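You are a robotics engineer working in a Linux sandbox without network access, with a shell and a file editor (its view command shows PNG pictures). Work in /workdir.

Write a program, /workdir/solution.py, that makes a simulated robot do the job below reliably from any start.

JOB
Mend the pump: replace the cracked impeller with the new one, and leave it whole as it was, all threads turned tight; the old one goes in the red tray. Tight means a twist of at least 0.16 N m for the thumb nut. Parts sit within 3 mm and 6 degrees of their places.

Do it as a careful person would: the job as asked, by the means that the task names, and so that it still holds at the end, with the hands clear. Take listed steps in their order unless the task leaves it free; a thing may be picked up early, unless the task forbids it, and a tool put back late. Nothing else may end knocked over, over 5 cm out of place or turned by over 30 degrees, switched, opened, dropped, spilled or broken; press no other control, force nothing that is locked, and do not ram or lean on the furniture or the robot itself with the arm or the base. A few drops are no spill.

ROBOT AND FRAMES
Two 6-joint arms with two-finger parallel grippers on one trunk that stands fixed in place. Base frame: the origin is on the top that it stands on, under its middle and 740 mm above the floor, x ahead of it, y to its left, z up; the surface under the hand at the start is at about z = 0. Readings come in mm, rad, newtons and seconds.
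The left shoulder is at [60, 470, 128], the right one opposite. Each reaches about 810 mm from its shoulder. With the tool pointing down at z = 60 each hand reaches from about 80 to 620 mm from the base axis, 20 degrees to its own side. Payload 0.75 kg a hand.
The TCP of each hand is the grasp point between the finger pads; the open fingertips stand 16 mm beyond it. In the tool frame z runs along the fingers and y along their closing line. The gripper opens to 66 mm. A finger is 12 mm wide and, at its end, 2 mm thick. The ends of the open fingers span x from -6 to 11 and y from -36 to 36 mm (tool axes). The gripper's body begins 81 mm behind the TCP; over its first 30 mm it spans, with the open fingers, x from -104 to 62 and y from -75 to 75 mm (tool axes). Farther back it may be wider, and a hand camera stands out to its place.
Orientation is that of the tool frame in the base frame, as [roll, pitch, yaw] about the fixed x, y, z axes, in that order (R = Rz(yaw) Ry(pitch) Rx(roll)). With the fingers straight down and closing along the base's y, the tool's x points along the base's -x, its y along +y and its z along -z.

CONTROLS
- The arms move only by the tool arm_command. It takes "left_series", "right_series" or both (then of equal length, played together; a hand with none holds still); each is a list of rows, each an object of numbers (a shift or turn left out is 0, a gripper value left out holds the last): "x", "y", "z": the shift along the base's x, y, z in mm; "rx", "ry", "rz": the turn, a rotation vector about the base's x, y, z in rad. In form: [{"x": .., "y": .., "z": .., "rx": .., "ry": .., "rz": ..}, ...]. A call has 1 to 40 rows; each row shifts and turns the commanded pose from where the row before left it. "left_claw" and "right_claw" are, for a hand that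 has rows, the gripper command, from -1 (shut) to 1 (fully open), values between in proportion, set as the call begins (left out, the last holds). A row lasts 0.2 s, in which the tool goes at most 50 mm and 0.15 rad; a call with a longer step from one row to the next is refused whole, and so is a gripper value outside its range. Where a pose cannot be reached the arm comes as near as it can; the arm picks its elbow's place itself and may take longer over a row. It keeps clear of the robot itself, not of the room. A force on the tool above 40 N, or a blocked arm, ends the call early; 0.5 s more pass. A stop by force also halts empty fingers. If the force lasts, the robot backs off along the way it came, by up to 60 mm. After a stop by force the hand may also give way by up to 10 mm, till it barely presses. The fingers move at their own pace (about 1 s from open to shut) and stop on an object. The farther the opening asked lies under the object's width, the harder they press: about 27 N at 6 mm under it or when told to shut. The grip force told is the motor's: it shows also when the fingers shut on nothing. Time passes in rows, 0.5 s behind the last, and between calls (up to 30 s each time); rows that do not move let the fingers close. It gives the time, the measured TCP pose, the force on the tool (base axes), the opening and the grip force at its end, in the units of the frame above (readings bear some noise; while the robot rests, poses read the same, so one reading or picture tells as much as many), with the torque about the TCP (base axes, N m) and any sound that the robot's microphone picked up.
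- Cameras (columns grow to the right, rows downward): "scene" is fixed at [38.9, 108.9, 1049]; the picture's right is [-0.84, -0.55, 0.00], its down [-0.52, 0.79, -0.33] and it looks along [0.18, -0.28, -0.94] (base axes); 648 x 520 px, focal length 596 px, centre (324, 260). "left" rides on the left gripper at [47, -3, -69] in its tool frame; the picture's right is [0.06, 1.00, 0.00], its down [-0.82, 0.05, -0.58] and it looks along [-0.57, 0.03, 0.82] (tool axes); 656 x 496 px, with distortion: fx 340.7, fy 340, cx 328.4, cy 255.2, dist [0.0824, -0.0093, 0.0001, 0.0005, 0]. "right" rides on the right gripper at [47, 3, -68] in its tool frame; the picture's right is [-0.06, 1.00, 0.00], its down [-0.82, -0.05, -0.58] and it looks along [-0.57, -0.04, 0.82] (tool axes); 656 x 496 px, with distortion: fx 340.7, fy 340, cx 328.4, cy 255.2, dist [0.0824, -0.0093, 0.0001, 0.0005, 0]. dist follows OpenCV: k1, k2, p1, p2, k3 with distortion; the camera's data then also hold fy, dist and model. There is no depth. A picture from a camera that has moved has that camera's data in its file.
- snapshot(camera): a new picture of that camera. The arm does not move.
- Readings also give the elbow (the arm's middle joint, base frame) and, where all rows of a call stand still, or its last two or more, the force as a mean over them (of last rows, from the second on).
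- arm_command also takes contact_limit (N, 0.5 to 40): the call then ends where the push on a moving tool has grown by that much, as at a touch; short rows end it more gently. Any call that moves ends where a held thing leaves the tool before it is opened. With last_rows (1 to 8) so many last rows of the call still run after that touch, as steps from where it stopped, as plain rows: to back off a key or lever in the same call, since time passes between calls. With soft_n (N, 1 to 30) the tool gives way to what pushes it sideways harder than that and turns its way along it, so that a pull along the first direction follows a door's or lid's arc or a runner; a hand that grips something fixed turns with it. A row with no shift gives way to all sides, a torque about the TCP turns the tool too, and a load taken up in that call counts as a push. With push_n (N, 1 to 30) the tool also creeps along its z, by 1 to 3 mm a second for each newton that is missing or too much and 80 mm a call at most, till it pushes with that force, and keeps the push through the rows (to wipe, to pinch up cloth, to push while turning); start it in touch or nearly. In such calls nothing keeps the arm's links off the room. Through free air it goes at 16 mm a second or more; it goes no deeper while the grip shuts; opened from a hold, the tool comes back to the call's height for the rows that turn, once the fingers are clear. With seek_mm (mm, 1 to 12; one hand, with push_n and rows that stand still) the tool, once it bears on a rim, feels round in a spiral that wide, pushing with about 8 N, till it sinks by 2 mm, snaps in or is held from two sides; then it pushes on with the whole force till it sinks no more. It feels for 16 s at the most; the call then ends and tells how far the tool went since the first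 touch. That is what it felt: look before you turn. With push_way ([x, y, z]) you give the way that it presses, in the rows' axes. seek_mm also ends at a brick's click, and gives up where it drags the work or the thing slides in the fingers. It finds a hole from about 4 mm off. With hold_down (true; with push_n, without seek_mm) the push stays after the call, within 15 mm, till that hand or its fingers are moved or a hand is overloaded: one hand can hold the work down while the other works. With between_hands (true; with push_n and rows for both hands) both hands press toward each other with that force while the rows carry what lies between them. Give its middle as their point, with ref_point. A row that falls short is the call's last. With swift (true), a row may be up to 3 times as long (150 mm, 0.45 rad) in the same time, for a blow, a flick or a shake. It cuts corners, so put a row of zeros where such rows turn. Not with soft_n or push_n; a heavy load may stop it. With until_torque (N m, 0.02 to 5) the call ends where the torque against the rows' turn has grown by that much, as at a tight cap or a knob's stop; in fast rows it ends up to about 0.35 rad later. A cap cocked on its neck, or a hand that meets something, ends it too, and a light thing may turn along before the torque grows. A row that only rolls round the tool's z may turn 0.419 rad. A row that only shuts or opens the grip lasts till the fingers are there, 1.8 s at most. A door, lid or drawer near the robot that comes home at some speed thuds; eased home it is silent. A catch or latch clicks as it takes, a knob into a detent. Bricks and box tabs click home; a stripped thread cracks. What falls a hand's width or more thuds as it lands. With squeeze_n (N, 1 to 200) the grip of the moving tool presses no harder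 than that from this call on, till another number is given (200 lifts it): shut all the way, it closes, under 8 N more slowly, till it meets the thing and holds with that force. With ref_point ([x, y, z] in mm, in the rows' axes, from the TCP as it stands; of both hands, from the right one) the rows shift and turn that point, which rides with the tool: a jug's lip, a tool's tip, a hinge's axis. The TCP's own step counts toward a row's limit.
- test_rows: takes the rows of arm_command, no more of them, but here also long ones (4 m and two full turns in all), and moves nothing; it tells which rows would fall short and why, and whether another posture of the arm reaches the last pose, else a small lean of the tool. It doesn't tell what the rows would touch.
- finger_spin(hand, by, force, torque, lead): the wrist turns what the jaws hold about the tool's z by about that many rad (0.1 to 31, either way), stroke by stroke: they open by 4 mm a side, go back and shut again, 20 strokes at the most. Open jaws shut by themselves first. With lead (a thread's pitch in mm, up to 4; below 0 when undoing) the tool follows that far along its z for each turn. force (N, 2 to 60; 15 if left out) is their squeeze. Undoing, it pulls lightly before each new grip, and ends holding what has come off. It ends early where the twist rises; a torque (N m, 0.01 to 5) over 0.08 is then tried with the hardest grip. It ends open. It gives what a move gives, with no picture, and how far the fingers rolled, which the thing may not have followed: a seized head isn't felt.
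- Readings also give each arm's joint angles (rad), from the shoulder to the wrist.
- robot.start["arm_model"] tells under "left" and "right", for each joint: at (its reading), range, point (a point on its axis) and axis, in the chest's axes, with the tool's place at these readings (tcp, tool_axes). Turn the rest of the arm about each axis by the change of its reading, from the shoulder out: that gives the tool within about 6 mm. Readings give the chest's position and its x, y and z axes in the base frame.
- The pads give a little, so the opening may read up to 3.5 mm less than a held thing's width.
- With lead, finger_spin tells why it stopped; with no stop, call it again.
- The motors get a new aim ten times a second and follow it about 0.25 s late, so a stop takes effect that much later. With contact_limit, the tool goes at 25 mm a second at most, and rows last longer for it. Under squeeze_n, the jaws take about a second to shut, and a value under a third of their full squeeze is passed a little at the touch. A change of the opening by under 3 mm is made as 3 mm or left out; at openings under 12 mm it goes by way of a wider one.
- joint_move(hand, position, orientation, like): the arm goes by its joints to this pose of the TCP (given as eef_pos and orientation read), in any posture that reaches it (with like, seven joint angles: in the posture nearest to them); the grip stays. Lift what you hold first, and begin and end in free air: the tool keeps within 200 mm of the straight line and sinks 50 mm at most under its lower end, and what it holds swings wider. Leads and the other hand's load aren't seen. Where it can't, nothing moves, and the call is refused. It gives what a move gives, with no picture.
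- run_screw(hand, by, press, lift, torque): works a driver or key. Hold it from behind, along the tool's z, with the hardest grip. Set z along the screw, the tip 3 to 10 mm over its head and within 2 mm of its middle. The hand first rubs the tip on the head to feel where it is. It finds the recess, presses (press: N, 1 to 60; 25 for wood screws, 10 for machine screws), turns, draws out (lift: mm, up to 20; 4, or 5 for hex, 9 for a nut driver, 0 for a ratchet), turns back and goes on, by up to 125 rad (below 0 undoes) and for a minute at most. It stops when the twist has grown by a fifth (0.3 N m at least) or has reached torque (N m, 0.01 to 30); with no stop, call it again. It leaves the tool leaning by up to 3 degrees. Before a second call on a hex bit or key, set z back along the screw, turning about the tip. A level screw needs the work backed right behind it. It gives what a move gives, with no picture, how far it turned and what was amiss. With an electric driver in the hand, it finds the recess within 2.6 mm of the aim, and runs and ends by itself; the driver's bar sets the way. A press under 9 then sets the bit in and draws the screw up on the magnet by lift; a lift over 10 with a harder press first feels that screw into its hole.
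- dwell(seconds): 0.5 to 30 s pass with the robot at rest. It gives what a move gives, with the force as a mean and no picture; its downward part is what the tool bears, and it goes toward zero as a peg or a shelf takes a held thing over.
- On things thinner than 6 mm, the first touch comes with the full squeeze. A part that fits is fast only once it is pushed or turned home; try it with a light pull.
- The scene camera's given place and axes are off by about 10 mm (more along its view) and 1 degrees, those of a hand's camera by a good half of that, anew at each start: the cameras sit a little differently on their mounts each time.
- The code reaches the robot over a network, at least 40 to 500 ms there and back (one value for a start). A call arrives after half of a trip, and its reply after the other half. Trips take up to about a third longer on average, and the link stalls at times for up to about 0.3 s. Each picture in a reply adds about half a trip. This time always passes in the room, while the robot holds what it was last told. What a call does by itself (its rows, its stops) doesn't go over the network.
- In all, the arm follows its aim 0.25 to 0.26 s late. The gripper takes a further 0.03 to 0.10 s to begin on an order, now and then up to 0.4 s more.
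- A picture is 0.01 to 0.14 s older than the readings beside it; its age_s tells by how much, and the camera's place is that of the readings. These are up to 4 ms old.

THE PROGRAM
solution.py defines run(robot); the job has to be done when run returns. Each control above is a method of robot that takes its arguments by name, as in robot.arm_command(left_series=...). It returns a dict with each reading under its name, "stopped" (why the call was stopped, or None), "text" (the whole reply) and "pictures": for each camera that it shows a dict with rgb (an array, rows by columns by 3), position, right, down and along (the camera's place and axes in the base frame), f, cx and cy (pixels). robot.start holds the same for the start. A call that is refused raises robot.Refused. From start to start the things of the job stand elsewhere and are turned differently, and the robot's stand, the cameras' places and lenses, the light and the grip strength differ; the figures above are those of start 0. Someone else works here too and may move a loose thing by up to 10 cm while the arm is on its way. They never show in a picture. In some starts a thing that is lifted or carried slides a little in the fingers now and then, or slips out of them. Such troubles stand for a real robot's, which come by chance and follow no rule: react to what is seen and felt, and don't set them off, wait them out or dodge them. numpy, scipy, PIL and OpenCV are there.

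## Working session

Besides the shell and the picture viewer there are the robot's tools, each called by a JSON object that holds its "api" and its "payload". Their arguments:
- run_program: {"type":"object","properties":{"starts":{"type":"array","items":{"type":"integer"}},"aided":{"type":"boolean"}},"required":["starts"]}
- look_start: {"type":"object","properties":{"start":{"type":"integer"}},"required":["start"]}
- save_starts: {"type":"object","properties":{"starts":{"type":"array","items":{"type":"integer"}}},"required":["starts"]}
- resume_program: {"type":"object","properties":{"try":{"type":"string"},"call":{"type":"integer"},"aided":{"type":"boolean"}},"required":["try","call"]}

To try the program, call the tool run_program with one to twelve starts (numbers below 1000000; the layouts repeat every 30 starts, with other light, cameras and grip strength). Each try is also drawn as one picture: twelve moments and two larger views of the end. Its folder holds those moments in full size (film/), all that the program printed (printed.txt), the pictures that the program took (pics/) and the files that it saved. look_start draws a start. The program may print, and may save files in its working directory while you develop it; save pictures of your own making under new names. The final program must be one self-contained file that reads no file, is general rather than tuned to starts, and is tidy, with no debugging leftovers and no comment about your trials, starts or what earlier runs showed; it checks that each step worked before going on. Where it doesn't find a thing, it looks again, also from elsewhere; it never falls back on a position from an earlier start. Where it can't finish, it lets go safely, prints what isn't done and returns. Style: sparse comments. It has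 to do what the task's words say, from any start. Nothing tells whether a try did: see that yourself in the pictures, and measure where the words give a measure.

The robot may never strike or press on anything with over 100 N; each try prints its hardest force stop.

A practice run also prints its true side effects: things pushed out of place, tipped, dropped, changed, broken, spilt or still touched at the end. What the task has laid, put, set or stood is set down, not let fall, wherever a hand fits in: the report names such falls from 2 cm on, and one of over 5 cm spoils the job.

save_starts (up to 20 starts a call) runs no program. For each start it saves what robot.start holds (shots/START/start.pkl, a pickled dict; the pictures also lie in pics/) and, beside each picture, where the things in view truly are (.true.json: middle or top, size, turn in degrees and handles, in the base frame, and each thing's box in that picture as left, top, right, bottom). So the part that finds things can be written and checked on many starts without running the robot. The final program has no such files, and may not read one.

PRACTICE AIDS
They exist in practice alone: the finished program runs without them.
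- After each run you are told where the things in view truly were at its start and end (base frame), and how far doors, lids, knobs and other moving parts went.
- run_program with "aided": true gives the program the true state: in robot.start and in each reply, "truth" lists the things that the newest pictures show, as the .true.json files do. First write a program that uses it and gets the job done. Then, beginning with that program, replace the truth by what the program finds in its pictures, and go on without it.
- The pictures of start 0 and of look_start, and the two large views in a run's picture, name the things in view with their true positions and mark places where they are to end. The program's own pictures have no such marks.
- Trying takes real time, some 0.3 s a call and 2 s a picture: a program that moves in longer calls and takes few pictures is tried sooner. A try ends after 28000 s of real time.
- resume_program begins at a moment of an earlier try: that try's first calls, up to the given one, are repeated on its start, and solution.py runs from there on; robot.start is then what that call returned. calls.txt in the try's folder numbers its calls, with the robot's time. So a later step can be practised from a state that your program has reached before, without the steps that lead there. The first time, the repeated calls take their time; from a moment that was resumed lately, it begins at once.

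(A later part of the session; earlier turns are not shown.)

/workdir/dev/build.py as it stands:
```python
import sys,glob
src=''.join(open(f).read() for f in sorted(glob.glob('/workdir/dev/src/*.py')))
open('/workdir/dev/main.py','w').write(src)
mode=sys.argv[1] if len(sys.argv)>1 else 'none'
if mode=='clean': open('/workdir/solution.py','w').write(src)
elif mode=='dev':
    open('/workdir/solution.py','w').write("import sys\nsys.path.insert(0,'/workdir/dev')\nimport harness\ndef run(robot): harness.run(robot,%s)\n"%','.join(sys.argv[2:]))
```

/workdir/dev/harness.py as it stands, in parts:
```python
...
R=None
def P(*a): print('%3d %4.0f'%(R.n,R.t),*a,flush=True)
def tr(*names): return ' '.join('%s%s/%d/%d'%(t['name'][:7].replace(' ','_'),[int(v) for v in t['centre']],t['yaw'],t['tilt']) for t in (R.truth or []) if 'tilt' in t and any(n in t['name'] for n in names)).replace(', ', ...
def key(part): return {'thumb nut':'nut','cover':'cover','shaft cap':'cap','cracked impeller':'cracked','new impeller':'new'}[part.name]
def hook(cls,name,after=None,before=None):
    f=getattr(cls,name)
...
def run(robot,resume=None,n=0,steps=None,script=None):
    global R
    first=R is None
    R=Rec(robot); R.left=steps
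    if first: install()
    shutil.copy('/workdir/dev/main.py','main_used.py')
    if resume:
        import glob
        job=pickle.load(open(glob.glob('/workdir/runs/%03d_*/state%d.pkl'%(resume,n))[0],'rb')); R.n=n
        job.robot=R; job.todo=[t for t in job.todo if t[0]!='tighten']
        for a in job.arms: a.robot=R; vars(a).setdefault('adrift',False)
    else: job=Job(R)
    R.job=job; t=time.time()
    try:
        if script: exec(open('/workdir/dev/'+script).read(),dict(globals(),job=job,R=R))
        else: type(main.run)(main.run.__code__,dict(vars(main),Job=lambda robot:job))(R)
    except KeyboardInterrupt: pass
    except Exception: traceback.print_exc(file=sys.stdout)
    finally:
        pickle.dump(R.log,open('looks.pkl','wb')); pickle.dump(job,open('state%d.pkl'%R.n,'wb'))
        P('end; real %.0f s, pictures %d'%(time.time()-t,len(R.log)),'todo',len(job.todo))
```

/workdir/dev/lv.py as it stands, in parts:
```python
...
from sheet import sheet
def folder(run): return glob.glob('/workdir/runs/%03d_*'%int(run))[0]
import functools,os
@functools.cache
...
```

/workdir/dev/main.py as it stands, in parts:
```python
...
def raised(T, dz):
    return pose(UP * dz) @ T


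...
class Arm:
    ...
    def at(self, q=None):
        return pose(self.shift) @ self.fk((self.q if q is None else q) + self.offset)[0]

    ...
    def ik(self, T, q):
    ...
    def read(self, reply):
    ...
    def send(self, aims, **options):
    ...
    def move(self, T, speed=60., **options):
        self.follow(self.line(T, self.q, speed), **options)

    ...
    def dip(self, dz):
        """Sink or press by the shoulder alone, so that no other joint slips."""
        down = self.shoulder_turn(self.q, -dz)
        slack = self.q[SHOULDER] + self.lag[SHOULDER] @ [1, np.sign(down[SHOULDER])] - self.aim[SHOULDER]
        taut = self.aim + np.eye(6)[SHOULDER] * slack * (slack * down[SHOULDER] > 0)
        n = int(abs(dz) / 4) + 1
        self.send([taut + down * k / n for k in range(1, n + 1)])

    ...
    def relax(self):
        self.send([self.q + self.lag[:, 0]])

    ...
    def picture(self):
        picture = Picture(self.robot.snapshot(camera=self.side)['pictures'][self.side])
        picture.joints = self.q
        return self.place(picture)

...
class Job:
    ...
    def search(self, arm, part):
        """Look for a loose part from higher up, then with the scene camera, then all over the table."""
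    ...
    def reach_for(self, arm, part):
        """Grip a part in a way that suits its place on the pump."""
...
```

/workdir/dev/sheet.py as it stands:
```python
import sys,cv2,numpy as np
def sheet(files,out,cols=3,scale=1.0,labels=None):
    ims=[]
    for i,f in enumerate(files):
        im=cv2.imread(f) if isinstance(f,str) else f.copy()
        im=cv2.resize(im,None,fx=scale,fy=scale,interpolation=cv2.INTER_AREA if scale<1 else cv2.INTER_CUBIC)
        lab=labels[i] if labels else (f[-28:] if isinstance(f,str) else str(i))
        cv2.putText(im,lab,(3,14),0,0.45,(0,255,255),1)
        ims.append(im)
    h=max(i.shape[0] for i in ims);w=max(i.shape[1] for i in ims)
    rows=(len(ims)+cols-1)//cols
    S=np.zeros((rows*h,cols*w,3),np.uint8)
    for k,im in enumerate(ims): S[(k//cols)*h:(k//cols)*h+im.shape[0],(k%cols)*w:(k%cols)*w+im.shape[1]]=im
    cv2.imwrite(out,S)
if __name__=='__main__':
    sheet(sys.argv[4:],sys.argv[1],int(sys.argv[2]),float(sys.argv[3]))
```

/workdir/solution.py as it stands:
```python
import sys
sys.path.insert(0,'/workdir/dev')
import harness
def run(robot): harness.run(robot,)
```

{"api": "run_program", "payload": {"starts": [2,10,12,18], "aided": true}}

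```text
start 2: the program ran to its end; ended at 712 s after 467 calls; force stops 0; side effects: none; picture: runs/022_start2/film.png
truly, at the start (base frame, mm): drain pump middle [193.0, -31.0, 49.0], turned 114.0 degrees; new impeller middle [99.0, -258.0, 20.0], turned -24.0 degrees; pump cover middle [197.0, -29.0, 100.0], turned 114.0 degrees; shaft cap middle [197.0, -29.0, 96.0], turned 114.0 degrees; thumb nut middle [218.0, -76.0, 93.0], turned 114.0 degrees; thumb nut middle [176.0, 19.0, 93.0], turned 114.0 degrees; red tray top [135.0, 172.0, 4.0], turned 88.0 degrees; red tray middle [135.0, 172.0, 7.0], turned 88.0 degrees; spares tray middle [99.0, -258.0, 7.0], turned 66.0 degrees
truly, at the end (base frame, mm): drain pump middle [194.0, -31.0, 49.0], turned 114.0 degrees; pump cover middle [198.0, -29.0, 100.0], turned 114.0 degrees; shaft cap middle [198.0, -29.0, 96.0], turned 113.0 degrees; thumb nut middle [220.0, -76.0, 93.0], turned -35.0 degrees; thumb nut middle [177.0, 18.0, 93.0], turned -20.0 degrees; cracked impeller middle [135.0, 173.0, 20.0], turned 130.0 degrees; red tray top [135.0, 172.0, 4.0], turned 88.0 degrees; spares tray middle [99.0, -258.0, 7.0], turned 66.0 degrees; red tray middle [135.0, 172.0, 7.0], turned 88.0 degrees; small red t-shirt middle [-96.0, -254.0, 11.0], its own corners (two of the hem, then the upper outer ends) [[-205.0, -281.0, 12.0], [-205.0, -207.0, 8.0], [-126.0, -188.0, 9.0], [-124.0, -319.0, 11.0]], the middle of its top edge [-208.0, -259.0, 8.0], 27% lying open
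  roll -2.80 at -2.79 twist 0.02 push 5.5 op 25.3
430  670    roll 2.80 at 2.79 twist 0.01 push 0.8 op 35.5
431  670    look l sc 0.73 [195.2 -15.5   0.1] yaw 113.4 tilt 0.5 tcp [175.3  31.8 111.4] drain_p[194,-31,49]/114/0
431  670    measure thumb nut sc 0.73 0.72 believed 0.81 thumb_n[220,-76,93]/-35/0 thumb_n[177,19,95]/49/0
431  670   tighten
431  670   bear_down
433  673    dip 5.0 z 111.3 push 4.3 op 25.3
434  674    dip 4.8 z 111.3 push 8.8 op 25.3
435  675    dip 2.0 z 111.2 push 10.7 op 25.3
436  676    dip 2.0 z 111.2 push 13.8 op 25.3
437  677    roll 2.40 at 2.41 twist 0.08 push 13.6 op 25.3
438  678    roll 2.00 at 2.01 twist 0.04 push 12.0 op 25.3
439  679    roll 1.60 at 1.61 twist 0.01 push 12.0 op 25.3
440  680    roll 1.20 at 1.20 twist 0.04 push 12.4 op 25.3
441  681    roll 0.80 at 0.81 twist 0.06 push 15.6 op 25.3
442  682    roll 0.40 at 0.40 twist 0.04 push 12.3 op 25.3
443  683    roll 0.00 at 0.01 twist 0.03 push 11.5 op 25.3
444  684    roll -0.40 at -0.39 twist 0.02 push 10.2 op 25.3
445  686    roll -0.80 at -0.80 twist 0.07 push 13.6 op 25.3
446  687    roll -1.20 at -1.20 twist 0.02 push 10.3 op 25.3
447  688    roll -1.60 at -1.60 twist 0.03 push 13.6 op 25.3
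448  689    roll -2.00 at -1.99 twist 0.01 push 14.4 op 25.3
449  690    roll -2.40 at -2.40 twist 0.03 push 11.6 op 25.3
450  691    roll -2.80 at -2.79 twist 0.03 push 11.5 op 25.3
452  696    roll 2.80 at 2.78 twist -0.01 push -0.8 op 35.2
453  696    look l sc 0.70 [195.4 -16.1   0.1] yaw 113.3 tilt 0.5 tcp [174.3  30.9 110.2] drain_p[194,-31,49]/114/0
453  696    measure thumb nut sc 0.76 -0.23 believed 0.00 thumb_n[220,-76,93]/-35/0 thumb_n[177,18,94]/89/0
453  696   tighten
453  696   bear_down
455  699    dip 5.0 z 110.4 push 7.1 op 25.3
456  700    dip 3.1 z 110.4 push 6.1 op 25.3
457  701    dip 3.7 z 110.4 push 12.3 op 25.3
458  702    roll 2.40 at 2.41 twist 0.05 push 9.6 op 25.3
459  703    roll 2.00 at 2.01 twist 0.04 push 10.9 op 25.3
460  704    roll 1.60 at 1.61 twist 0.07 push 9.2 op 25.3
461  705    roll 1.20 at 1.22 twist 0.09 push 10.7 op 25.3
462  706    roll 0.80 at 0.83 twist 0.37 push 10.7 op 25.3
465  710    move [176.5  31.2 144.4] err [ 0.1 -0.1  0.9  0.1 -0.  -0. ] push -1.8
466  710    look l sc 0.75 [197.1 -16.6  -0.3] yaw 113.7 tilt 0.4 tcp [176.4  31.2 143.6] drain_p[194,-31,49]/114/0
466  710    measure thumb nut sc 0.89 0.44 believed 0.00 thumb_n[220,-76,93]/-35/0 thumb_n[177,18,93]/-20/0
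467  712 end; real 1071 s, pictures 102 todo 0

start 10: the program ran to its end; ended at 845 s after 498 calls; force stops 0; side effects: none; picture: runs/022_start10/film.png
truly, at the start (base frame, mm): drain pump middle [219.0, -61.0, 49.0], turned -53.0 degrees; new impeller middle [93.0, 233.0, 20.0], turned -167.0 degrees; pump cover middle [215.0, -64.0, 100.0], turned -53.0 degrees; thumb nut middle [184.0, -23.0, 93.0], turned -53.0 degrees; thumb nut middle [246.0, -106.0, 93.0], turned -53.0 degrees; red tray top [77.0, -275.0, 4.0], turned -89.0 degrees; small red t-shirt middle [296.0, 204.0, 11.0], its own corners (two of the hem, then the upper outer ends) [[405.0, 231.0, 12.0], [405.0, 157.0, 8.0], [326.0, 138.0, 9.0], [324.0, 269.0, 11.0]], the middle of its top edge [408.0, 209.0, 8.0], 27% lying open; pump leaflet middle [451.0, -159.0, 133.0], turned -89.0 degrees; red tray middle [77.0, -275.0, 7.0], turned -89.0 degrees; spares tray middle [93.0, 233.0, 7.0], turned -77.0 degrees
truly, at the end (base frame, mm): drain pump middle [215.0, -56.0, 49.0], turned -64.0 degrees; new impeller middle [210.0, -59.0, 73.0], turned -171.0 degrees; pump cover middle [210.0, -59.0, 100.0], turned -64.0 degrees; shaft cap middle [210.0, -58.0, 96.0], turned -57.0 degrees; thumb nut middle [187.0, -11.0, 93.0], turned -166.0 degrees; thumb nut middle [233.0, -105.0, 93.0], turned 161.0 degrees; cracked impeller middle [77.0, -278.0, 20.0], turned -34.0 degrees; red tray top [77.0, -275.0, 4.0], turned -89.0 degrees; red tray middle [77.0, -275.0, 7.0], turned -89.0 degrees; spares tray middle [93.0, 233.0, 7.0], turned -77.0 degrees; small red t-shirt middle [296.0, 204.0, 11.0], its own corners (two of the hem, then the upper outer ends) [[405.0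, 231.0, 12.0], [405.0, 157.0, 8.0], [326.0, 138.0, 9.0], [324.0, 269.0, 11.0]], the middle of its top edge [408.0, 209.0, 8.0], 27% lying open; pump leaflet middle [451.0, -159.0, 133.0], turned -89.0 degrees
eved 3.83 thumb_n[180,-20,93]/-159/0 thumb_n[237,-107,96]/178/0
460  773   bear_down
462  777    dip 5.0 z 114.0 push 11.1 op 25.5
463  780    roll -2.80 at -2.78 twist 0.05 push 7.9 op 25.2
465  786    roll 2.80 at 2.79 twist 0.01 push 0.5 op 35.1
466  786    look r sc 0.68 [225.4 -70.5  -0.5] yaw -58.1 tilt 0.7 tcp [ 254.4 -114.3  113.4] drain_p[213,-60,49]/-57/0
466  786    measure thumb nut sc 0.70 3.14 believed 2.93 thumb_n[180,-20,93]/-159/0 thumb_n[237,-107,96]/-143/0
466  786   bear_down
468  790    dip 5.0 z 113.4 push 9.4 op 25.5
469  793    roll -2.80 at -2.78 twist 0.03 push 5.5 op 25.2
471  798    roll 2.80 at 2.79 twist 0.02 push -2.1 op 35.1
472  798    look r sc 0.64 [225.6 -70.4  -0.7] yaw -58.0 tilt 0.7 tcp [ 255.2 -113.6  112.8] drain_p[213,-60,49]/-57/0
472  798    measure thumb nut sc 0.73 2.21 believed 2.17 thumb_n[180,-19,93]/-159/0 thumb_n[237,-106,95]/-103/0
473  800    settle 1 [-1.2 -1.7 -0.9  0.8  0.   0. ] -> [-0.2 -0.4  1.   0.4  0.2 -1.3]
474  801   bear_down
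476  805    dip 5.0 z 111.9 push 6.5 op 25.5
477  806    dip 2.0 z 111.9 push 10.4 op 25.5
478  809    roll -2.80 at -2.78 twist 0.03 push 10.0 op 25.2
480  815    roll 2.80 at 2.79 twist 0.01 push -1.4 op 35.1
481  815    look r sc 0.68 [225.7 -70.2  -0.7] yaw -57.8 tilt 0.7 tcp [ 255.3 -114.9  111.3] drain_p[213,-60,49]/-57/0
481  815    measure thumb nut sc 0.69 1.47 believed 1.30 thumb_n[180,-19,93]/-159/0 thumb_n[237,-106,94]/-63/0
481  815   bear_down
483  819    dip 4.8 z 111.3 push 8.9 op 25.5
484  822    roll -1.62 at -1.58 twist 0.36 push 5.1 op 25.5
486  826    roll 2.80 at 2.79 twist 0.01 push 0.4 op 35.5
487  826    look r sc 0.68 [227.5 -65.   -0.6] yaw -65.4 tilt 0.7 tcp [ 255.3 -113.4  109.4] drain_p[215,-56,49]/-64/0
487  826    measure thumb nut sc 0.68 0.67 believed 0.71 thumb_n[187,-11,93]/-166/0 thumb_n[233,-105,93]/161/0
488  830    settle 1 [-5.5  0.2  1.   1.2  0.1  0.7] -> [-0.6 -0.1  1.   0.3  0.6 -4.3]
489  831   tighten
489  831   bear_down
491  834    dip 5.0 z 109.4 push 6.0 op 25.5
492  835    dip 3.8 z 109.4 push 11.7 op 25.5
493  836    roll 2.47 at 2.51 twist 0.49 push 10.0 op 25.5
496  841    move [ 250.7 -112.3  143.1] err [-1.5 -0.7 -0.2 -0.   0.1  0. ] push -3.1
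497  841    look r sc 0.68 [227.6 -65.5  -0.3] yaw -64.9 tilt 0.8 tcp [ 252.3 -111.6  143.4] drain_p[215,-56,49]/-64/0
497  841    measure thumb nut sc 0.82 0.9 believed 0.00 thumb_n[187,-11,93]/-166/0 thumb_n[233,-105,93]/161/0
498  844 end; real 1242 s, pictures 108 todo 0

start 12: the program ran to its end; ended at 375 s after 215 calls; force stops 0; side effects: none; picture: runs/022_start12/film.png
truly, at the start (base frame, mm): drain pump middle [167.0, 105.0, 49.0], turned -96.0 degrees; new impeller middle [211.0, 328.0, 20.0], turned 180.0 degrees; pump cover middle [161.0, 105.0, 100.0], turned -96.0 degrees; thumb nut middle [167.0, 157.0, 93.0], turned -96.0 degrees; thumb nut middle [156.0, 54.0, 93.0], turned -96.0 degrees; red tray top [167.0, -157.0, 4.0], turned -85.0 degrees; small red t-shirt middle [396.0, 254.0, 11.0], its own corners (two of the hem, then the upper outer ends) [[505.0, 281.0, 12.0], [505.0, 207.0, 8.0], [426.0, 188.0, 9.0], [424.0, 319.0, 11.0]], the middle of its top edge [508.0, 259.0, 8.0], 27% lying open; spares tray middle [211.0, 328.0, 7.0], turned -90.0 degrees; pump leaflet middle [550.0, -120.0, 133.0], turned -90.0 degrees; red tray middle [167.0, -157.0, 7.0], turned -85.0 degrees
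truly, at the end (base frame, mm): drain pump middle [160.0, 118.0, 49.0], turned -95.0 degrees; new impeller middle [211.0, 328.0, 20.0], turned 180.0 degrees; pump cover middle [297.0, 486.0, 28.0], turned -18.0 degrees; shaft cap middle [155.0, 119.0, 96.0], turned -96.0 degrees; thumb nut middle [286.0, 20.0, 16.0], turned 151.0 degrees; thumb nut middle [319.0, 92.0, 16.0], turned 162.0 degrees; cracked impeller middle [155.0, 119.0, 73.0], turned -95.0 degrees; red tray top [167.0, -157.0, 4.0], turned -85.0 degrees; spares tray middle [211.0, 328.0, 7.0], turned -90.0 degrees; red tray middle [167.0, -157.0, 7.0], turned -85.0 degrees; small red t-shirt middle [396.0, 254.0, 11.0], its own corners (two of the hem, then the upper outer ends) [[505.0, 281.0, 12.0], [505.0, 207.0, 8.0], [426.0, 188.0, 9.0], [424.0, 319.0, 11.0]], the middle of its top edge [508.0, 259.0, 8.0], 27% lying open
338   approach
189  341    travel [157.4 110.5 152.6] err [-0.4 -0.4  4.  -0.2 -0.3 -0.3] push 1.6
190  341    look l sc 0.90 [156.8 110.2  -0. ] yaw -96.4 tilt 0.2 tcp [157.9 110.8 148.6] drain_p[161,113,49]/-95/0
190  341    measure shaft cap sc 0.92 0.65 believed -0.11 shaft_c[156,113,96]/-96/0
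191  343    move [156.6 110.4 132.3] err [-0.4  0.4  1.1  0.   0.2  0.1] push 2.4
192  345    move [156.6 110.4 108.3] err [-0.3  0.1  0.2  0.2  0.2 -0.2] push 1.6
193  345    look l sc 0.87 [156.4 110.1  -0.2] yaw -96.4 tilt 0.2 tcp [156.8 110.4 108.1] drain_p[161,113,49]/-95/0
193  345    measure shaft cap sc 0.92 -0.3 believed 0.34 shaft_c[156,113,96]/-96/0
194  346   grip
195  348   lift
196  349    move [156.2 110.6 123.2] err [-0.  -1.9  7.6 -1.3 -0.3 -0. ] push -10.6
197  351    move [156.2 110.6 108. ] err [-0.1 -3.  -0.2 -0.7  0.1  0.1] push 1.9
197  351   release
Trying again: the pump comes up with the shaft cap.
199  353   recover
202  357    move [156.8 113.3 134.2] err [-0.6  0.5 -0.2 -0.   0.1 -0.1] push -2.4
202  357   find_pump
203  359    travel [143.4 158.4 250. ] err [ 0.4  0.8 -1.8  0.   0.1 -0.1] push -2.0
204  359    calibrate left 1.00 [ 56.6  -4.1 -73.3] [-35.7   1.   86. ] offset [ 0.   0.9 -1.  -0.7  1.2  2.1]
204  359    look l sc 0.91 [157.9 113.1  -0.4] yaw -95.8 tilt 0.3 tcp [143.  157.4 251.8] drain_p[161,116,49]/-95/0
204  359   approach
205  362    travel [157.4 113.3 152.6] err [ 1.1 -0.1  0.6  0.   0.1  0.2] push 1.6
206  362    look l sc 0.90 [157.1 113.1   0.1] yaw -96.1 tilt 0.2 tcp [156.3 113.3 152. ] drain_p[161,116,49]/-95/0
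206  362    measure shaft cap sc 0.91 0.67 believed -0.05 shaft_c[156,116,96]/-96/0
207  364    move [156.8 113.1 132.5] err [ 0.2 -0.5  0.5  0.   0.1  0.1] push 1.3
208  366    move [156.8 113.1 108.5] err [-0.1  0.6  0.   0.   0.   0.1] push 1.7
209  366    look l sc 0.86 [156.8 112.8   0.1] yaw -96.2 tilt 0.2 tcp [156.8 112.5 108.5] drain_p[161,116,49]/-95/0
209  366    measure shaft cap sc 0.94 -0.25 believed 0.38 shaft_c[156,116,96]/-96/0
210  368   grip
211  369   lift
212  371    move [156.8 112.6 123.2] err [-0.  -1.3  7.8 -1.1 -0.1  0.1] push -10.9
213  372    move [156.8 112.6 108.4] err [ 1.  -2.5  0.  -0.3 -0.4 -0.1] push 1.9
213  372   release
Stopped: the pump comes up with the shaft cap. Not done: take off the shaft cap, discard the cracked impeller, fit the new impeller, fit the shaft cap, fit the cover, fit the thumb nut, fit the thumb nut
215  374 end; real 560 s, pictures 54 todo 7

start 18: the program ran to its end; ended at 724 s after 436 calls; force stops 0; side effects: none; picture: runs/022_start18/film.png
truly, at the start (base frame, mm): drain pump middle [185.0, 94.0, 49.0], turned -104.0 degrees; new impeller middle [202.0, 284.0, 20.0], turned 173.0 degrees; pump cover middle [180.0, 96.0, 100.0], turned -104.0 degrees; thumb nut middle [193.0, 146.0, 93.0], turned -104.0 degrees; thumb nut middle [167.0, 45.0, 93.0], turned -104.0 degrees; red tray top [184.0, -216.0, 4.0], turned -80.0 degrees; small red t-shirt middle [396.0, 254.0, 11.0], its own corners (two of the hem, then the upper outer ends) [[505.0, 281.0, 12.0], [505.0, 207.0, 8.0], [426.0, 188.0, 9.0], [424.0, 319.0, 11.0]], the middle of its top edge [508.0, 259.0, 8.0], 27% lying open; pump leaflet middle [550.0, -120.0, 133.0], turned -90.0 degrees; spares tray middle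 [202.0, 284.0, 7.0], turned -97.0 degrees; red tray middle [184.0, -216.0, 7.0], turned -80.0 degrees
truly, at the end (base frame, mm): drain pump middle [176.0, 90.0, 49.0], turned -98.0 degrees; new impeller middle [171.0, 91.0, 73.0], turned 157.0 degrees; pump cover middle [172.0, 90.0, 100.0], turned -98.0 degrees; shaft cap middle [171.0, 91.0, 96.0], turned -97.0 degrees; thumb nut middle [178.0, 142.0, 93.0], turned 112.0 degrees; thumb nut middle [164.0, 39.0, 93.0], turned 155.0 degrees; cracked impeller middle [180.0, -215.0, 20.0], turned -114.0 degrees; red tray top [184.0, -215.0, 4.0], turned -80.0 degrees; spares tray middle [202.0, 284.0, 7.0], turned -97.0 degrees; red tray middle [184.0, -215.0, 7.0], turned -80.0 degrees; small red t-shirt middle [396.0, 254.0, 11.0], its own corners (two of the hem, then the upper outer ends) [[505.0, 281.0, 12.0], [505.0, 207.0, 8.0], [426.0, 188.0, 9.0], [424.0, 319.0, 11.0]], the middle of its top edge [508.0, 259.0, 8.0], 27% lying open
9]/-101/0
398  665    measure thumb nut sc 0.66 3.17 believed 3.51 thumb_n[184,144,93]/109/0 thumb_n[164,42,96]/136/0
398  665   bear_down
400  668    dip 2.0 z 113.1 push 4.2 op 25.4
401  669    dip 2.4 z 113.1 push 9.3 op 25.4
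402  672    roll -2.80 at -2.79 twist 0.05 push 5.4 op 25.4
404  677    roll 2.80 at 2.79 twist 0.03 push 0.8 op 35.4
405  677    look l sc 0.58 [177.4  91.5  -0.5] yaw -100.9 tilt 0.4 tcp [168.6  36.5 112.5] drain_p[177,91,49]/-99/0
405  677    measure thumb nut sc 0.67 2.03 believed 2.42 thumb_n[180,143,93]/111/0 thumb_n[164,40,95]/178/0
406  680    settle 1 [-0.6  3.2 -0.1  0.6  1.1  0. ] -> [-0.4  0.7  0.2  0.1  1.1 -4.6]
407  680   bear_down
409  683    dip 4.8 z 112.2 push 11.4 op 25.5
410  687    roll -2.80 at -2.78 twist -0.01 push 5.2 op 25.5
412  692    roll 2.80 at 2.78 twist 0.01 push -0.6 op 35.5
413  692    look l sc 0.61 [177.5  91.   -0.5] yaw -100.6 tilt 0.3 tcp [168.2  37.9 110.9] drain_p[177,91,49]/-99/0
413  692    measure thumb nut sc 0.67 1.42 believed 1.28 thumb_n[180,143,93]/111/0 thumb_n[164,40,95]/-146/0
413  692   bear_down
415  695    dip 4.6 z 111.1 push 9.1 op 25.4
416  698    roll -1.37 at -1.35 twist 0.03 push 6.9 op 25.4
418  702    roll 2.80 at 2.79 twist -0.01 push -0.3 op 35.4
419  702    look l sc 0.60 [176.4  90.3  -0.5] yaw -99.9 tilt 0.3 tcp [168.5  38.3 110.1] drain_p[176,90,49]/-98/0
419  702    measure thumb nut sc 0.66 0.37 believed 0.70 thumb_n[178,143,93]/112/0 thumb_n[164,40,94]/-25/0
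419  702   tighten
419  702   bear_down
421  706    dip 5.0 z 110.1 push 7.8 op 25.5
422  706    dip 2.6 z 110.1 push 15.4 op 25.5
423  707    roll 2.40 at 2.41 twist 0.00 push 13.8 op 25.5
424  708    roll 2.00 at 2.01 twist -0.02 push 13.3 op 25.5
425  710    roll 1.60 at 1.61 twist 0.06 push 14.4 op 25.4
426  711    roll 1.20 at 1.20 twist 0.02 push 13.3 op 25.4
427  712    roll 0.80 at 0.81 twist 0.06 push 16.4 op 25.4
428  713    roll 0.40 at 0.41 twist 0.02 push 12.6 op 25.4
429  715    roll 0.00 at 0.01 twist 0.12 push 12.7 op 25.4
430  716    roll -0.25 at -0.23 twist 0.25 push 13.3 op 25.4
431  717    roll -0.40 at -0.37 twist 0.31 push 12.2 op 25.4
434  722    move [168.   38.5 144.4] err [ 1.  -0.3  2.7 -0.3 -0.3  0. ] push -1.8
435  722    look l sc 0.77 [177.1  89.9  -0.2] yaw -99.8 tilt 0.6 tcp [167.   38.9 141.7] drain_p[176,90,49]/-98/0
435  722    measure thumb nut sc 0.87 0.34 believed 0.00 thumb_n[178,142,93]/112/0 thumb_n[164,39,93]/155/0
436  724 end; real 1023 s, pictures 104 todo 0
```

```bash
cd /workdir; ls runs | tail -5
```

```text
021_start3
022_start10
022_start12
022_start18
022_start2
```

```bash
cd /workdir; grep -n -E "Trying|Stopped|!!|Traceback|==" runs/022_start*/printed.txt | cut -c1-170 | sed 's/runs.022_//; s/printed.txt//'; awk '/== take off shaft cap/{f=1} f' runs/022_start12/printed.txt | head -42 | cut -c1-170
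```

```text
start10/:25: 18   36 == take off thumb nut
start10/:28:Trying again: the right hand cannot reach [ 228. -361.  238.].
start10/:92: 72  150 == take off thumb nut
start10/:156:127  266 == take off cover
start10/:180:147  298 == take off shaft cap
start10/:191:155  312 !! arm_command ['heard: pop']
start10/:206:166  327 == discard cracked impeller
start10/:230:185  359 == fit new impeller
start10/:266:221  410 == fit shaft cap
start10/:294:244  444 !! arm_command ['heard: snap']
start10/:308:257  458 == fit cover
start10/:355:308  522 == fit thumb nut
start10/:445:404  679 == fit thumb nut
start12/:25: 18   33 == take off thumb nut
start12/:86: 67  137 == take off thumb nut
start12/:147:114  236 == take off cover
start12/:171:135  266 == take off shaft cap
start12/:186:Trying again: the pump comes up with the shaft cap.
start12/:207:Trying again: the pump comes up with the shaft cap.
start12/:228:Trying again: the pump comes up with the shaft cap.
start12/:248:Trying again: the pump comes up with the shaft cap.
start12/:268:Stopped: the pump comes up with the shaft cap. Not done: take off the shaft cap, discard the cracked impeller, fit the new impeller, fit 
start18/:25: 18   34 == take off thumb nut
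start18/:87: 68  143 == take off thumb nut
start18/:143:112  238 == take off cover
start18/:167:130  266 == take off shaft cap
start18/:179:139  282 !! arm_command ['heard: pop']
start18/:193:149  294 == discard cracked impeller
start18/:219:172  332 == fit new impeller
start18/:250:197  366 == fit shaft cap
start18/:276:218  392 !! arm_command ['heard: snap']
start18/:286:227  401 == fit cover
start18/:317:251  436 == fit thumb nut
start18/:326:Trying again: the thumb nut is not where it was.
start18/:424:353  591 == fit thumb nut
start2/:25: 18   32 == take off thumb nut
start2/:28:Trying again: the right hand cannot reach [ 229. -355.  234.].
start2/:95: 75  144 == take off thumb nut
start2/:159:126  248 == take off cover
start2/:183:145  277 == take off shaft cap
start2/:194:153  290 !! arm_command ['heard: pop']
start2/:208:163  302 == discard cracked impeller
start2/:233:184  333 == fit new impeller
start2/:268:216  373 == fit shaft cap
start2/:295:238  398 !! arm_command ['heard: snap']
start2/:307:249  408 == fit cover
start2/:337:275  440 == fit thumb nut
start2/:432:365  571 == fit thumb nut
135  266 == take off shaft cap
135  266   approach
136  273    travel [160.2 103.8 151.9] err [ 1.8  0.2  1.2 -0.   0.  -0. ] push -0.6
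137  273    look l sc 0.90 [160.3 102.9  -0.3] yaw -95.7 tilt 0.4 tcp [158.4 103.7 150.6] drain_p[164,104,49]/-95/0
137  273    measure shaft cap sc 0.89 0.43 believed 0.00 shaft_c[159,105,96]/-95/0
138  274    move [159.7 103.3 132. ] err [ 1.5 -0.5 -0.1 -0.1 -0.   0. ] push 1.6
139  277    move [159.7 103.3 108. ] err [-0.5 -0.6  0.4 -0.1 -0.1  0.1] push 1.0
140  277    look l sc 0.86 [159.5 102.8  -0.2] yaw -95.8 tilt 0.4 tcp [160.2 103.9 107.6] drain_p[164,104,49]/-95/0
140  277    measure shaft cap sc 0.96 -0.22 believed 0.26 shaft_c[159,105,96]/-95/0
141  278    settle 1 [-1.2 -0.5  0.2 -0.1 -0.1 -0. ] -> [-0.4 -0.2  1.  -0.1 -0.1  0.1]
142  279   grip
143  280   lift
144  282    move [159.  103.6 121.6] err [ 0.3 -3.2  9.4 -1.4 -0.2  0.1] push -10.1
145  283    move [159.  103.6 106.3] err [ 1.1 -3.3  0.2 -0.4 -0.2  0.1] push 1.3
145  283   release
Trying again: the pump comes up with the shaft cap.
147  286   recover
150  290    move [159.  107.1 134.2] err [ 0.3 -0.2  0.3 -0.  -0.1 -0.1] push -2.3
150  290   find_pump
151  292    travel [146.4 151.1 250. ] err [ 1.  -1.7 -1.9  0.3  0.2  0.5] push -1.9
152  292    calibrate left 1.00 [ 56.4  -3.8 -72.9] [-35.8   0.9  86.2] offset [ 0.   0.7 -0.7 -0.8  1.   2.6]
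152  292    look l sc 0.90 [159.6 105.9  -0.8] yaw -95.1 tilt 0.4 tcp [145.5 152.4 252.1] drain_p[162,108,49]/-95/0
152  292   approach
153  295    travel [159.  106.4 152.2] err [-0.6 -0.4  1.3 -0.1  0.1  0.1] push 0.8
154  295    look l sc 0.91 [158.7 105.7  -0.1] yaw -95.6 tilt 0.3 tcp [159.6 106.7 150.9] drain_p[162,108,49]/-95/0
154  295    measure shaft cap sc 0.89 0.39 believed -0.03 shaft_c[157,108,96]/-95/0
155  297    move [158.3 106.  132.1] err [-0.3  0.3  1.2 -0.2  0.1 -0.1] push 1.4
156  299    move [158.3 106.  108.1] err [-0.3  0.7  0.1 -0.1  0.1 -0.1] push 1.1
157  299    look l sc 0.86 [157.9 105.5  -0.3] yaw -95.6 tilt 0.3 tcp [158.5 105.3 108. ] drain_p[162,108,49]/-95/0
157  299    measure shaft cap sc 0.98 -0.24 believed 0.22 shaft_c[157,108,96]/-95/0
158  300    settle 1 [-1.   0.6 -0.3 -0.1  0.  -0.2] -> [-0.  -0.4  0.7 -0.3  0.  -0. ]
159  301   grip
160  302   lift
161  304    move [157.3 106.7 121.9] err [ 0.4 -3.2  8.9 -1.5 -0.2  0.1] push -10.8
162  305    move [157.3 106.7 106.6] err [ 0.9 -2.7 -0.3 -0.3 -0.1  0.1] push 0.0
162  305   release
Trying again: the pump comes up with the shaft cap.
164  308   recover
167  312    move [157.3 109.8 134.1] err [-0.6  0.2 -0.3  0.1  0.2 -0.1] push -2.8
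167  312   find_pump
168  314    travel [144.9 153.8 250. ] err [ 0.3 -1.9 -2.2  0.3  0.1 -0.1] push -2.0
169  314    calibrate left 1.00 [ 56.6  -4.  -73.3] [-35.7   0.9  86.1] offset [ 0.   0.8 -0.8 -0.8  1.1  2.4]
```

```bash
cd /workdir; for s in 2 10 18; do echo S$s; awk '/== take off shaft cap/{f=1} f' runs/022_start$s/printed.txt | head -16 | cut -c1-170; done
```

```text
S2
145  277 == take off shaft cap
145  277   approach
146  282    travel [194.8 -16.8 151.8] err [-0.6  0.9  1.8  0.2  0.3 -0.1] push -0.4
147  282    look r sc 0.83 [195.7 -17.2  -0.4] yaw 115.9 tilt 0.4 tcp [195.1 -17.9 150. ] drain_p[193,-31,49]/114/0
147  282    measure shaft cap sc 0.86 0.12 believed 0.00 shaft_c[197,-29,96]/114/0
148  284    move [195.2 -16.8 131.7] err [ 1.5  1.1  1.3  0.3 -0.2  0.2] push 2.4
149  286    move [195.2 -16.8 107.7] err [-0.3 -1.   0.8  0.2 -0.2  0.1] push 1.2
150  286    look r sc 0.78 [195.2 -17.5  -0.7] yaw 115.9 tilt 0.2 tcp [195.2 -16.3 107. ] drain_p[193,-31,49]/114/0
150  286    measure shaft cap sc 0.94 -0.45 believed 0.07 shaft_c[197,-29,96]/114/0
151  287   grip
152  289   lift
153  290 !! arm_command ['heard: pop']
153  290    move [195.3 -16.3 123.4] err [-0.1 -0.2  2.6  0.3 -0.2  0. ] push -2.4
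154  290    check_hold sc 0.94 hold [ 0.3 -0.  20.1] tilt 0.3 op 13.8 shaft_c[197,-28,109]/114/0
154  290    look r sc 0.78 [194.9 -17.6  -0.9] yaw 116.0 tilt 0.1 tcp [195.2 -16.5 120.9] drain_p[193,-31,49]/114/0
154  290   spot [ 304. -120.]
S10
147  298 == take off shaft cap
147  298   approach
148  303    travel [235.4 -73.5 151.3] err [-0.1  0.9  3.   0.3  0.1 -0.1] push -0.8
149  303    look r sc 0.85 [235.1 -73.8  -0.1] yaw -53.4 tilt 0.4 tcp [235.4 -74.4 148.3] drain_p[221,-61,49]/-52/0
149  303    measure shaft cap sc 0.92 0.54 believed 0.00 shaft_c[216,-64,96]/-52/0
150  305    move [234.7 -73.1 132.3] err [ 0.8 -0.6  1.   0.3 -0.1 -0.6] push 2.4
151  307    move [234.7 -73.1 108.3] err [ 0.3 -0.5  0.7  0.1 -0.2 -0.1] push 2.3
152  307    look r sc 0.78 [234.4 -73.1   0.1] yaw -53.1 tilt 0.1 tcp [234.3 -72.7 107.5] drain_p[221,-61,49]/-52/0
152  307    measure shaft cap sc 0.83 -0.36 believed 0.32 shaft_c[216,-64,96]/-52/0
153  309   grip
154  311   lift
155  312 !! arm_command ['heard: pop']
155  312    move [234.6 -72.3 122.9] err [-0.5 -0.7  0.8  0.1 -0.  -0. ] push -2.5
156  312    check_hold sc 0.83 hold [ 0.3 -0.1 20.3] tilt 0.1 op 13.7 shaft_c[217,-63,110]/-52/0
156  312    look r sc 0.79 [234.6 -73.8   0. ] yaw -53.4 tilt 0.3 tcp [235.1 -71.6 122.1] drain_p[220,-61,49]/-52/0
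156  312   spot [ 312. -196.]
S18
130  266 == take off shaft cap
130  266   approach
131  272    travel [180.9  92.2 151.1] err [ 1.1 -0.2  2.7 -0.4 -0.1 -0. ] push -0.4
132  272    look l sc 0.88 [181.3  91.5  -0.2] yaw -104.0 tilt 0.3 tcp [179.7  92.4 148.3] drain_p[181,94,49]/-102/0
132  272    measure shaft cap sc 0.84 0.47 believed 0.00 shaft_c[176,95,96]/-102/0
133  274    move [181.   92.  132.1] err [ 0.4  0.2  0.7 -0.2 -0.  -0.1] push 2.1
134  276    move [181.   92.  108.1] err [-0.4  0.8  0.3 -0.2  0.  -0.1] push 1.6
135  276    look l sc 0.85 [181.7  91.8  -0.1] yaw -103.8 tilt 0.3 tcp [181.3  91.2 107.8] drain_p[181,94,49]/-102/0
135  276    measure shaft cap sc 0.84 -0.34 believed 0.28 shaft_c[176,95,96]/-102/0
136  277    settle 1 [-0.1  1.1  0.  -0.2 -0.  -0.1] -> [ 0.2 -0.2  1.3 -0.5 -0.1 -0.1]
137  278   grip
138  280   lift
139  282 !! arm_command ['heard: pop']
139  282    move [180.9  92.5 121.5] err [ 0.1 -0.2 -0.4 -0.   0.1  0.1] push -2.5
140  282    check_hold sc 0.84 hold [-1.3 -0.1 18.7] tilt 0.5 op 13.4 shaft_c[176,95,111]/-101/0
140  282    look l sc 0.84 [181.1  91.7  -0.4] yaw -103.9 tilt 0.3 tcp [180.8  92.8 121.9] drain_p[181,94,49]/-102/0
```

```bash
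cd /workdir; grep -n -E "pop|snap" runs/01*/printed.txt runs/020*/printed.txt | cut -c1-150; grep -n -B3 -A12 "== take off thumb nut" runs/022_start10/printed.txt | sed -n 1,20p | cut -c1-170; sed -n 317,340p runs/022_start18/printed.txt | cut -c1-190
python - <<'E'
p='/workdir/dev/harness.py'; s=open(p).read()
s=s.replace("def P(*a): print('%3d %4.0f'%(R.n,R.t),*a,flush=True)","""def P(*a):
    with open('log.txt','a') as f: print('%3d %4.0f'%(R.n,R.t),*a,file=f)
def both(*a): P('##',*a); print(R.n,*a,flush=True)
main.print=both""")
s=s.replace("glob.glob('/workdir/runs/%03d_*/state%d.pkl'%(resume,n))[0]","glob.glob('/workdir/runs/%s/state%d.pkl'%(resume,n))[0]")
s=s.replace("        P('end; real","        both('end; real")
open(p,'w').write(s)
p='/workdir/dev/lv.py'; s=open(p).read()
s=s.replace("def folder(run): return glob.glob('/workdir/runs/%03d_*'%int(run))[0]","""def folder(run):
    a=str(run).split('.'); return glob.glob('/workdir/runs/%03d_start%s'%(int(a[0]),a[1] if len(a)>1 else '*'))[0]""")
open(p,'w').write(s)
E
cat > dev/x1.py <<'E'
arm=job.arms[0]; cap=job.cap
job.reach_for(arm,cap)
g=arm.at()
for dz,rows in ((10,2),(15,1),(20,1),(30,1),(45,1)):
    arm.dip(-1)
    up=arm.ik(raised(arm.at(),dz*rows),arm.q)-arm.q
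    a=arm.aim.copy()
    arm.send([a+up*k/rows for k in range(1,rows+1)])
    both('pull',dz,rows,'z',arm.at()[2,3]-g[2,3],'push',arm.push)
    arm.picture(); both(tr('drain','cap'))
    if arm.push>-6: break
    arm.move(g,20,free=False); arm.relax()
E
python dev/build.py dev resume=\'022_start12\' n=135 script=\'x1.py\'
```

```text
runs/015_start3/printed.txt:17:    picture = Picture(self.robot.snapshot(camera='scene')['pictures']['scene'])
22- 18   36    calibrate left 0.85 [ 51.   -8.1 -72.6] [-35.6  -0.5  86. ] offset [-0.   0.1  0.  -2.5  1.8 -2.8]
23- 18   36    look l sc 0.62 [217.8 -62.5  -0. ] yaw -53.1 tilt 0.7 tcp [249.2 -39.6 177.9] drain_p[219,-61,49]/-53/0
24- 18   36    match new impeller [116.4 230.3   3.9] yaw 0 sc 0.96 share 0.92 new_imp[93,233,20]/-167/0
25: 18   36 == take off thumb nut
26- 19   39   unscrew
27- 19   39   approach
28-Trying again: the right hand cannot reach [ 228. -361.  238.].
29- 19   39   recover
30- 22   43    move [ 231.6 -440.7  267.3] err [-0.3  0.2 -0.6 -0.1  0.4  0.1] push -3.5
31- 22   43   find_pump
32- 23   47    travel [ 214.1 -116.3  250. ] err [ 0.7 -1.5  0.6 -0.1 -0.3  0.2] push -1.7
33- 24   47    calibrate right 0.99 [ 42.8   3.8 -72.4] [-34.9  -0.8  93.6] offset [ 0.   2.  -2.  -7.7  1.1  3.1]
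34- 24   47    look r sc 0.81 [234.6 -70.3   0.1] yaw -54.8 tilt 0.2 tcp [ 213.6 -114.8  249.4] drain_p[219,-61,49]/-53/0
35- 24   47   unscrew
36- 24   47   approach
37- 25   53    travel [204.6 -28.1 156.2] err [-2.7  0.6  0.8  0.   0.5 -0.3] push -1.0
--
89- 68  145   release
90- 71  150    move [ 246.7 -225.3   69.2] err [-1.  -0.7 -4.2 -0.6  0.6  0.2] push -2.0
91- 72  150    match thumb nut [ 247.9 -225.5   -0.5] yaw 123 sc 0.75 share 1.00 thumb_n[236,-216,16]/-152/0 thumb_n[246,-106,93]/-53/0
251  436 == fit thumb nut
251  436   approach
252  440    travel [326.3  40.1 101. ] err [-0.5 -1.3  3.3 -0.1 -0.1 -0.3] push 1.0
253  440    match thumb nut [324.8  41.4   1.1] yaw 104 sc 0.73 share 1.00 thumb_n[320,44,16]/146/0 thumb_n[78,199,16]/167/0
253  440    roomy 0
254  442    move [324.8  41.4  58.1] err [ 0.1  1.1  1.8  0.1 -0.   0.1] push 0.7
255  444    move [324.8  41.4  34.1] err [-0.1  0.5  0.8 -0.1  0.  -0. ] push 1.1
256  444    match thumb nut NONE thumb_n[320,44,16]/146/0 thumb_n[78,199,16]/167/0
256  444    match thumb nut NONE thumb_n[320,44,16]/146/0 thumb_n[78,199,16]/167/0
Trying again: the thumb nut is not where it was.
256  444   recover
259  451    move [324.8  41.8 160.6] err [ 1.6  0.3  2.7 -0.3 -0.2  0.2] push -1.9
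259  451   search
260  453    travel [306.9  70.3 170. ] err [ 0.5  0.7  0.4 -0.4 -0.   0.1] push 0.1
261  453    match thumb nut [323.7  40.3   0.2] yaw 104 sc 0.81 share 1.00 thumb_n[320,44,16]/146/0 thumb_n[78,199,16]/167/0
261  453   approach
262  455    travel [323.7  40.3 101.7] err [-0.8  0.3 -0.5  0.  -0.1 -0.3] push 0.8
263  455    match thumb nut [325.2  41.3   1.1] yaw 104 sc 0.78 share 1.00 thumb_n[320,44,16]/146/0 thumb_n[78,199,16]/167/0
263  455    roomy 0
264  458    move [325.2  41.4  58.1] err [-0.8 -0.8 -0.9 -0.3  0.4  0.3] push 2.4
265  460    move [325.2  41.4  34.1] err [-0.2 -0.   0.4 -0.1  0.   0.1] push 1.0
266  460    match thumb nut [325.5  42.6   1.7] yaw 104 sc 0.59 share 1.00 thumb_n[320,44,16]/146/0 thumb_n[78,199,16]/167/0
269  463    settle 3 [ 0.1  1.2  1.  -0.1  0.   0.2] -> [ 0.4 -0.5  1.3 -0.2 -0.3 -0.1]
270  464   grip
```

{"api": "resume_program", "payload": {"try": "022_start12", "call": 135, "aided": true}}

```text
start 12: the program ran to its end; ended at 282 s after 11 calls; force stops 0; side effects: pump clip is still touched; picture: runs/023_start12/film.png
truly, at the start (base frame, mm): drain pump middle [167.0, 105.0, 49.0], turned -96.0 degrees; new impeller middle [211.0, 328.0, 20.0], turned 180.0 degrees; pump cover middle [161.0, 105.0, 100.0], turned -96.0 degrees; thumb nut middle [167.0, 157.0, 93.0], turned -96.0 degrees; thumb nut middle [156.0, 54.0, 93.0], turned -96.0 degrees; red tray top [167.0, -157.0, 4.0], turned -85.0 degrees; small red t-shirt middle [396.0, 254.0, 11.0], its own corners (two of the hem, then the upper outer ends) [[505.0, 281.0, 12.0], [505.0, 207.0, 8.0], [426.0, 188.0, 9.0], [424.0, 319.0, 11.0]], the middle of its top edge [508.0, 259.0, 8.0], 27% lying open; spares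 tray middle [211.0, 328.0, 7.0], turned -90.0 degrees; pump leaflet middle [550.0, -120.0, 133.0], turned -90.0 degrees; red tray middle [167.0, -157.0, 7.0], turned -85.0 degrees
truly, at the end (base frame, mm): drain pump middle [164.0, 105.0, 49.0], turned -95.0 degrees; new impeller middle [211.0, 328.0, 20.0], turned 180.0 degrees; pump cover middle [297.0, 486.0, 28.0], turned -18.0 degrees; shaft cap middle [158.0, 107.0, 115.0], turned -95.0 degrees; thumb nut middle [286.0, 20.0, 16.0], turned 151.0 degrees; thumb nut middle [319.0, 92.0, 16.0], turned 162.0 degrees; cracked impeller middle [158.0, 105.0, 73.0], turned -95.0 degrees; red tray top [167.0, -157.0, 4.0], turned -85.0 degrees; spares tray middle [211.0, 328.0, 7.0], turned -90.0 degrees; red tray middle [167.0, -157.0, 7.0], turned -85.0 degrees; small red t-shirt middle [396.0, 254.0, 11.0], its own corners (two of the hem, then the upper outer ends) [[505.0, 281.0, 12.0], [505.0, 207.0, 8.0], [426.0, 188.0, 9.0], [424.0, 319.0, 11.0]], the middle of its top edge [508.0, 259.0, 8.0], 27% lying open; pump leaflet middle [550.0, -120.0, 133.0], turned -90.0 degrees
145 pull 10 2 z 18.659877073088495 push -2.3
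146 drain_p[164,105,49]/-95/0 shaft_c[158,107,115]/-95/0
146 end; real 26 s, pictures 3 todo 7
```

```bash
cd /workdir; cat > dev/turns.py <<'E'
import sys,re,glob
for f in sys.argv[1:]:
    tot=None; last=0; out=[]
    for l in open(f):
        if '== fit thumb' in l or 'end;' in l or '== take off' in l:
            if tot is not None and out: print(f.split('/')[1],kind,'turns %.2f'%(tot/6.283),' '.join(out))
            tot=0 if 'thumb' in l else None; last=0; out=[]; kind=l.split('==')[-1].strip()[:4]; tw=[]
        if tot is None: continue
        m=re.search(r'roll (\S+) at (\S+) twist (\S+) push (\S+) op (\S+)',l)
        if m:
            a=float(m[2])
            if float(m[5])<28: tot+=abs(last-a) if (out or kind=='fit ') else abs(-2.8-a)
            if float(m[3])>.15: out.append('[%s]'%m[3])
            last=a
        m=re.search(r'measure thumb nut sc (\S+) (\S+)',l)
        if m and m[2]!='None': out.append('%.1f'%(float(m[2])-(6.1-tot/6.283 if kind=='fit ' else tot/6.283)))
E
python dev/turns.py runs/021_start3/printed.txt runs/022_*/printed.txt; python dev/lv.py 22.18 2 1 253 256 266 261
```

```text
021_start3 fit  turns 6.06 -0.3 -0.6 -0.9 -0.8 -0.7 -0.6 -0.5 [0.20] [0.34] -0.1
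021_start3 fit  turns 6.09 0.2 0.3 0.2 0.3 0.3 0.2 0.3 [0.22] [0.29] [0.39] -0.0
022_start10 take turns 6.34 -0.1 0.1 0.2 0.3 0.2 0.3 0.2 0.2 5.6
022_start10 take turns 7.23 -0.0 0.1 0.0 -0.0 -0.1 0.0 -0.2 -0.0 -0.2 4.2
022_start10 fit  turns 6.07 0.2 0.2 0.4 0.4 0.5 0.5 0.6 [0.31] -0.6
022_start10 fit  turns 6.50 0.7 0.9 0.9 0.8 1.0 1.0 1.1 [0.36] 1.0 [0.49] 1.3
022_start12 take turns 7.24 0.2 0.1 -0.1 0.0 0.0 0.0 -0.0 -0.0 -0.1 5.4
022_start12 take turns 7.24 0.8 0.2 0.1 0.0 0.0 -0.1 -0.0 -0.1 -0.2 5.3
022_start18 take turns 7.23 0.1 0.2 -0.0 0.0 -0.0 -0.0 0.1 0.1 -0.1 5.7
022_start18 take turns 6.35 0.9 0.8 0.7 0.7 0.7 0.7 0.7 0.7 9.5
022_start18 fit  turns 6.08 0.1 -0.0 -0.2 -0.1 -0.2 -0.1 -0.2 [0.18] [0.28] [0.38] 0.2
022_start18 fit  turns 6.04 0.7 0.7 0.5 0.2 -0.1 0.2 -0.2 [0.25] [0.31] 0.3
022_start2 take turns 7.23 0.0 -0.2 -0.3 -0.4 -0.4 -0.4 -0.4 -0.5 -0.5 3.5
022_start2 take turns 7.24 -0.2 -0.0 0.0 -0.0 0.1 0.2 0.2 0.1 0.1 5.5
022_start2 fit  turns 6.09 0.1 0.0 0.0 -0.0 -0.0 0.0 0.0 [0.24] [0.30] [0.35] 0.4
022_start2 fit  turns 6.08 -0.3 -0.5 -0.4 -0.4 -0.4 -0.5 -0.6 [0.37] 0.4
```

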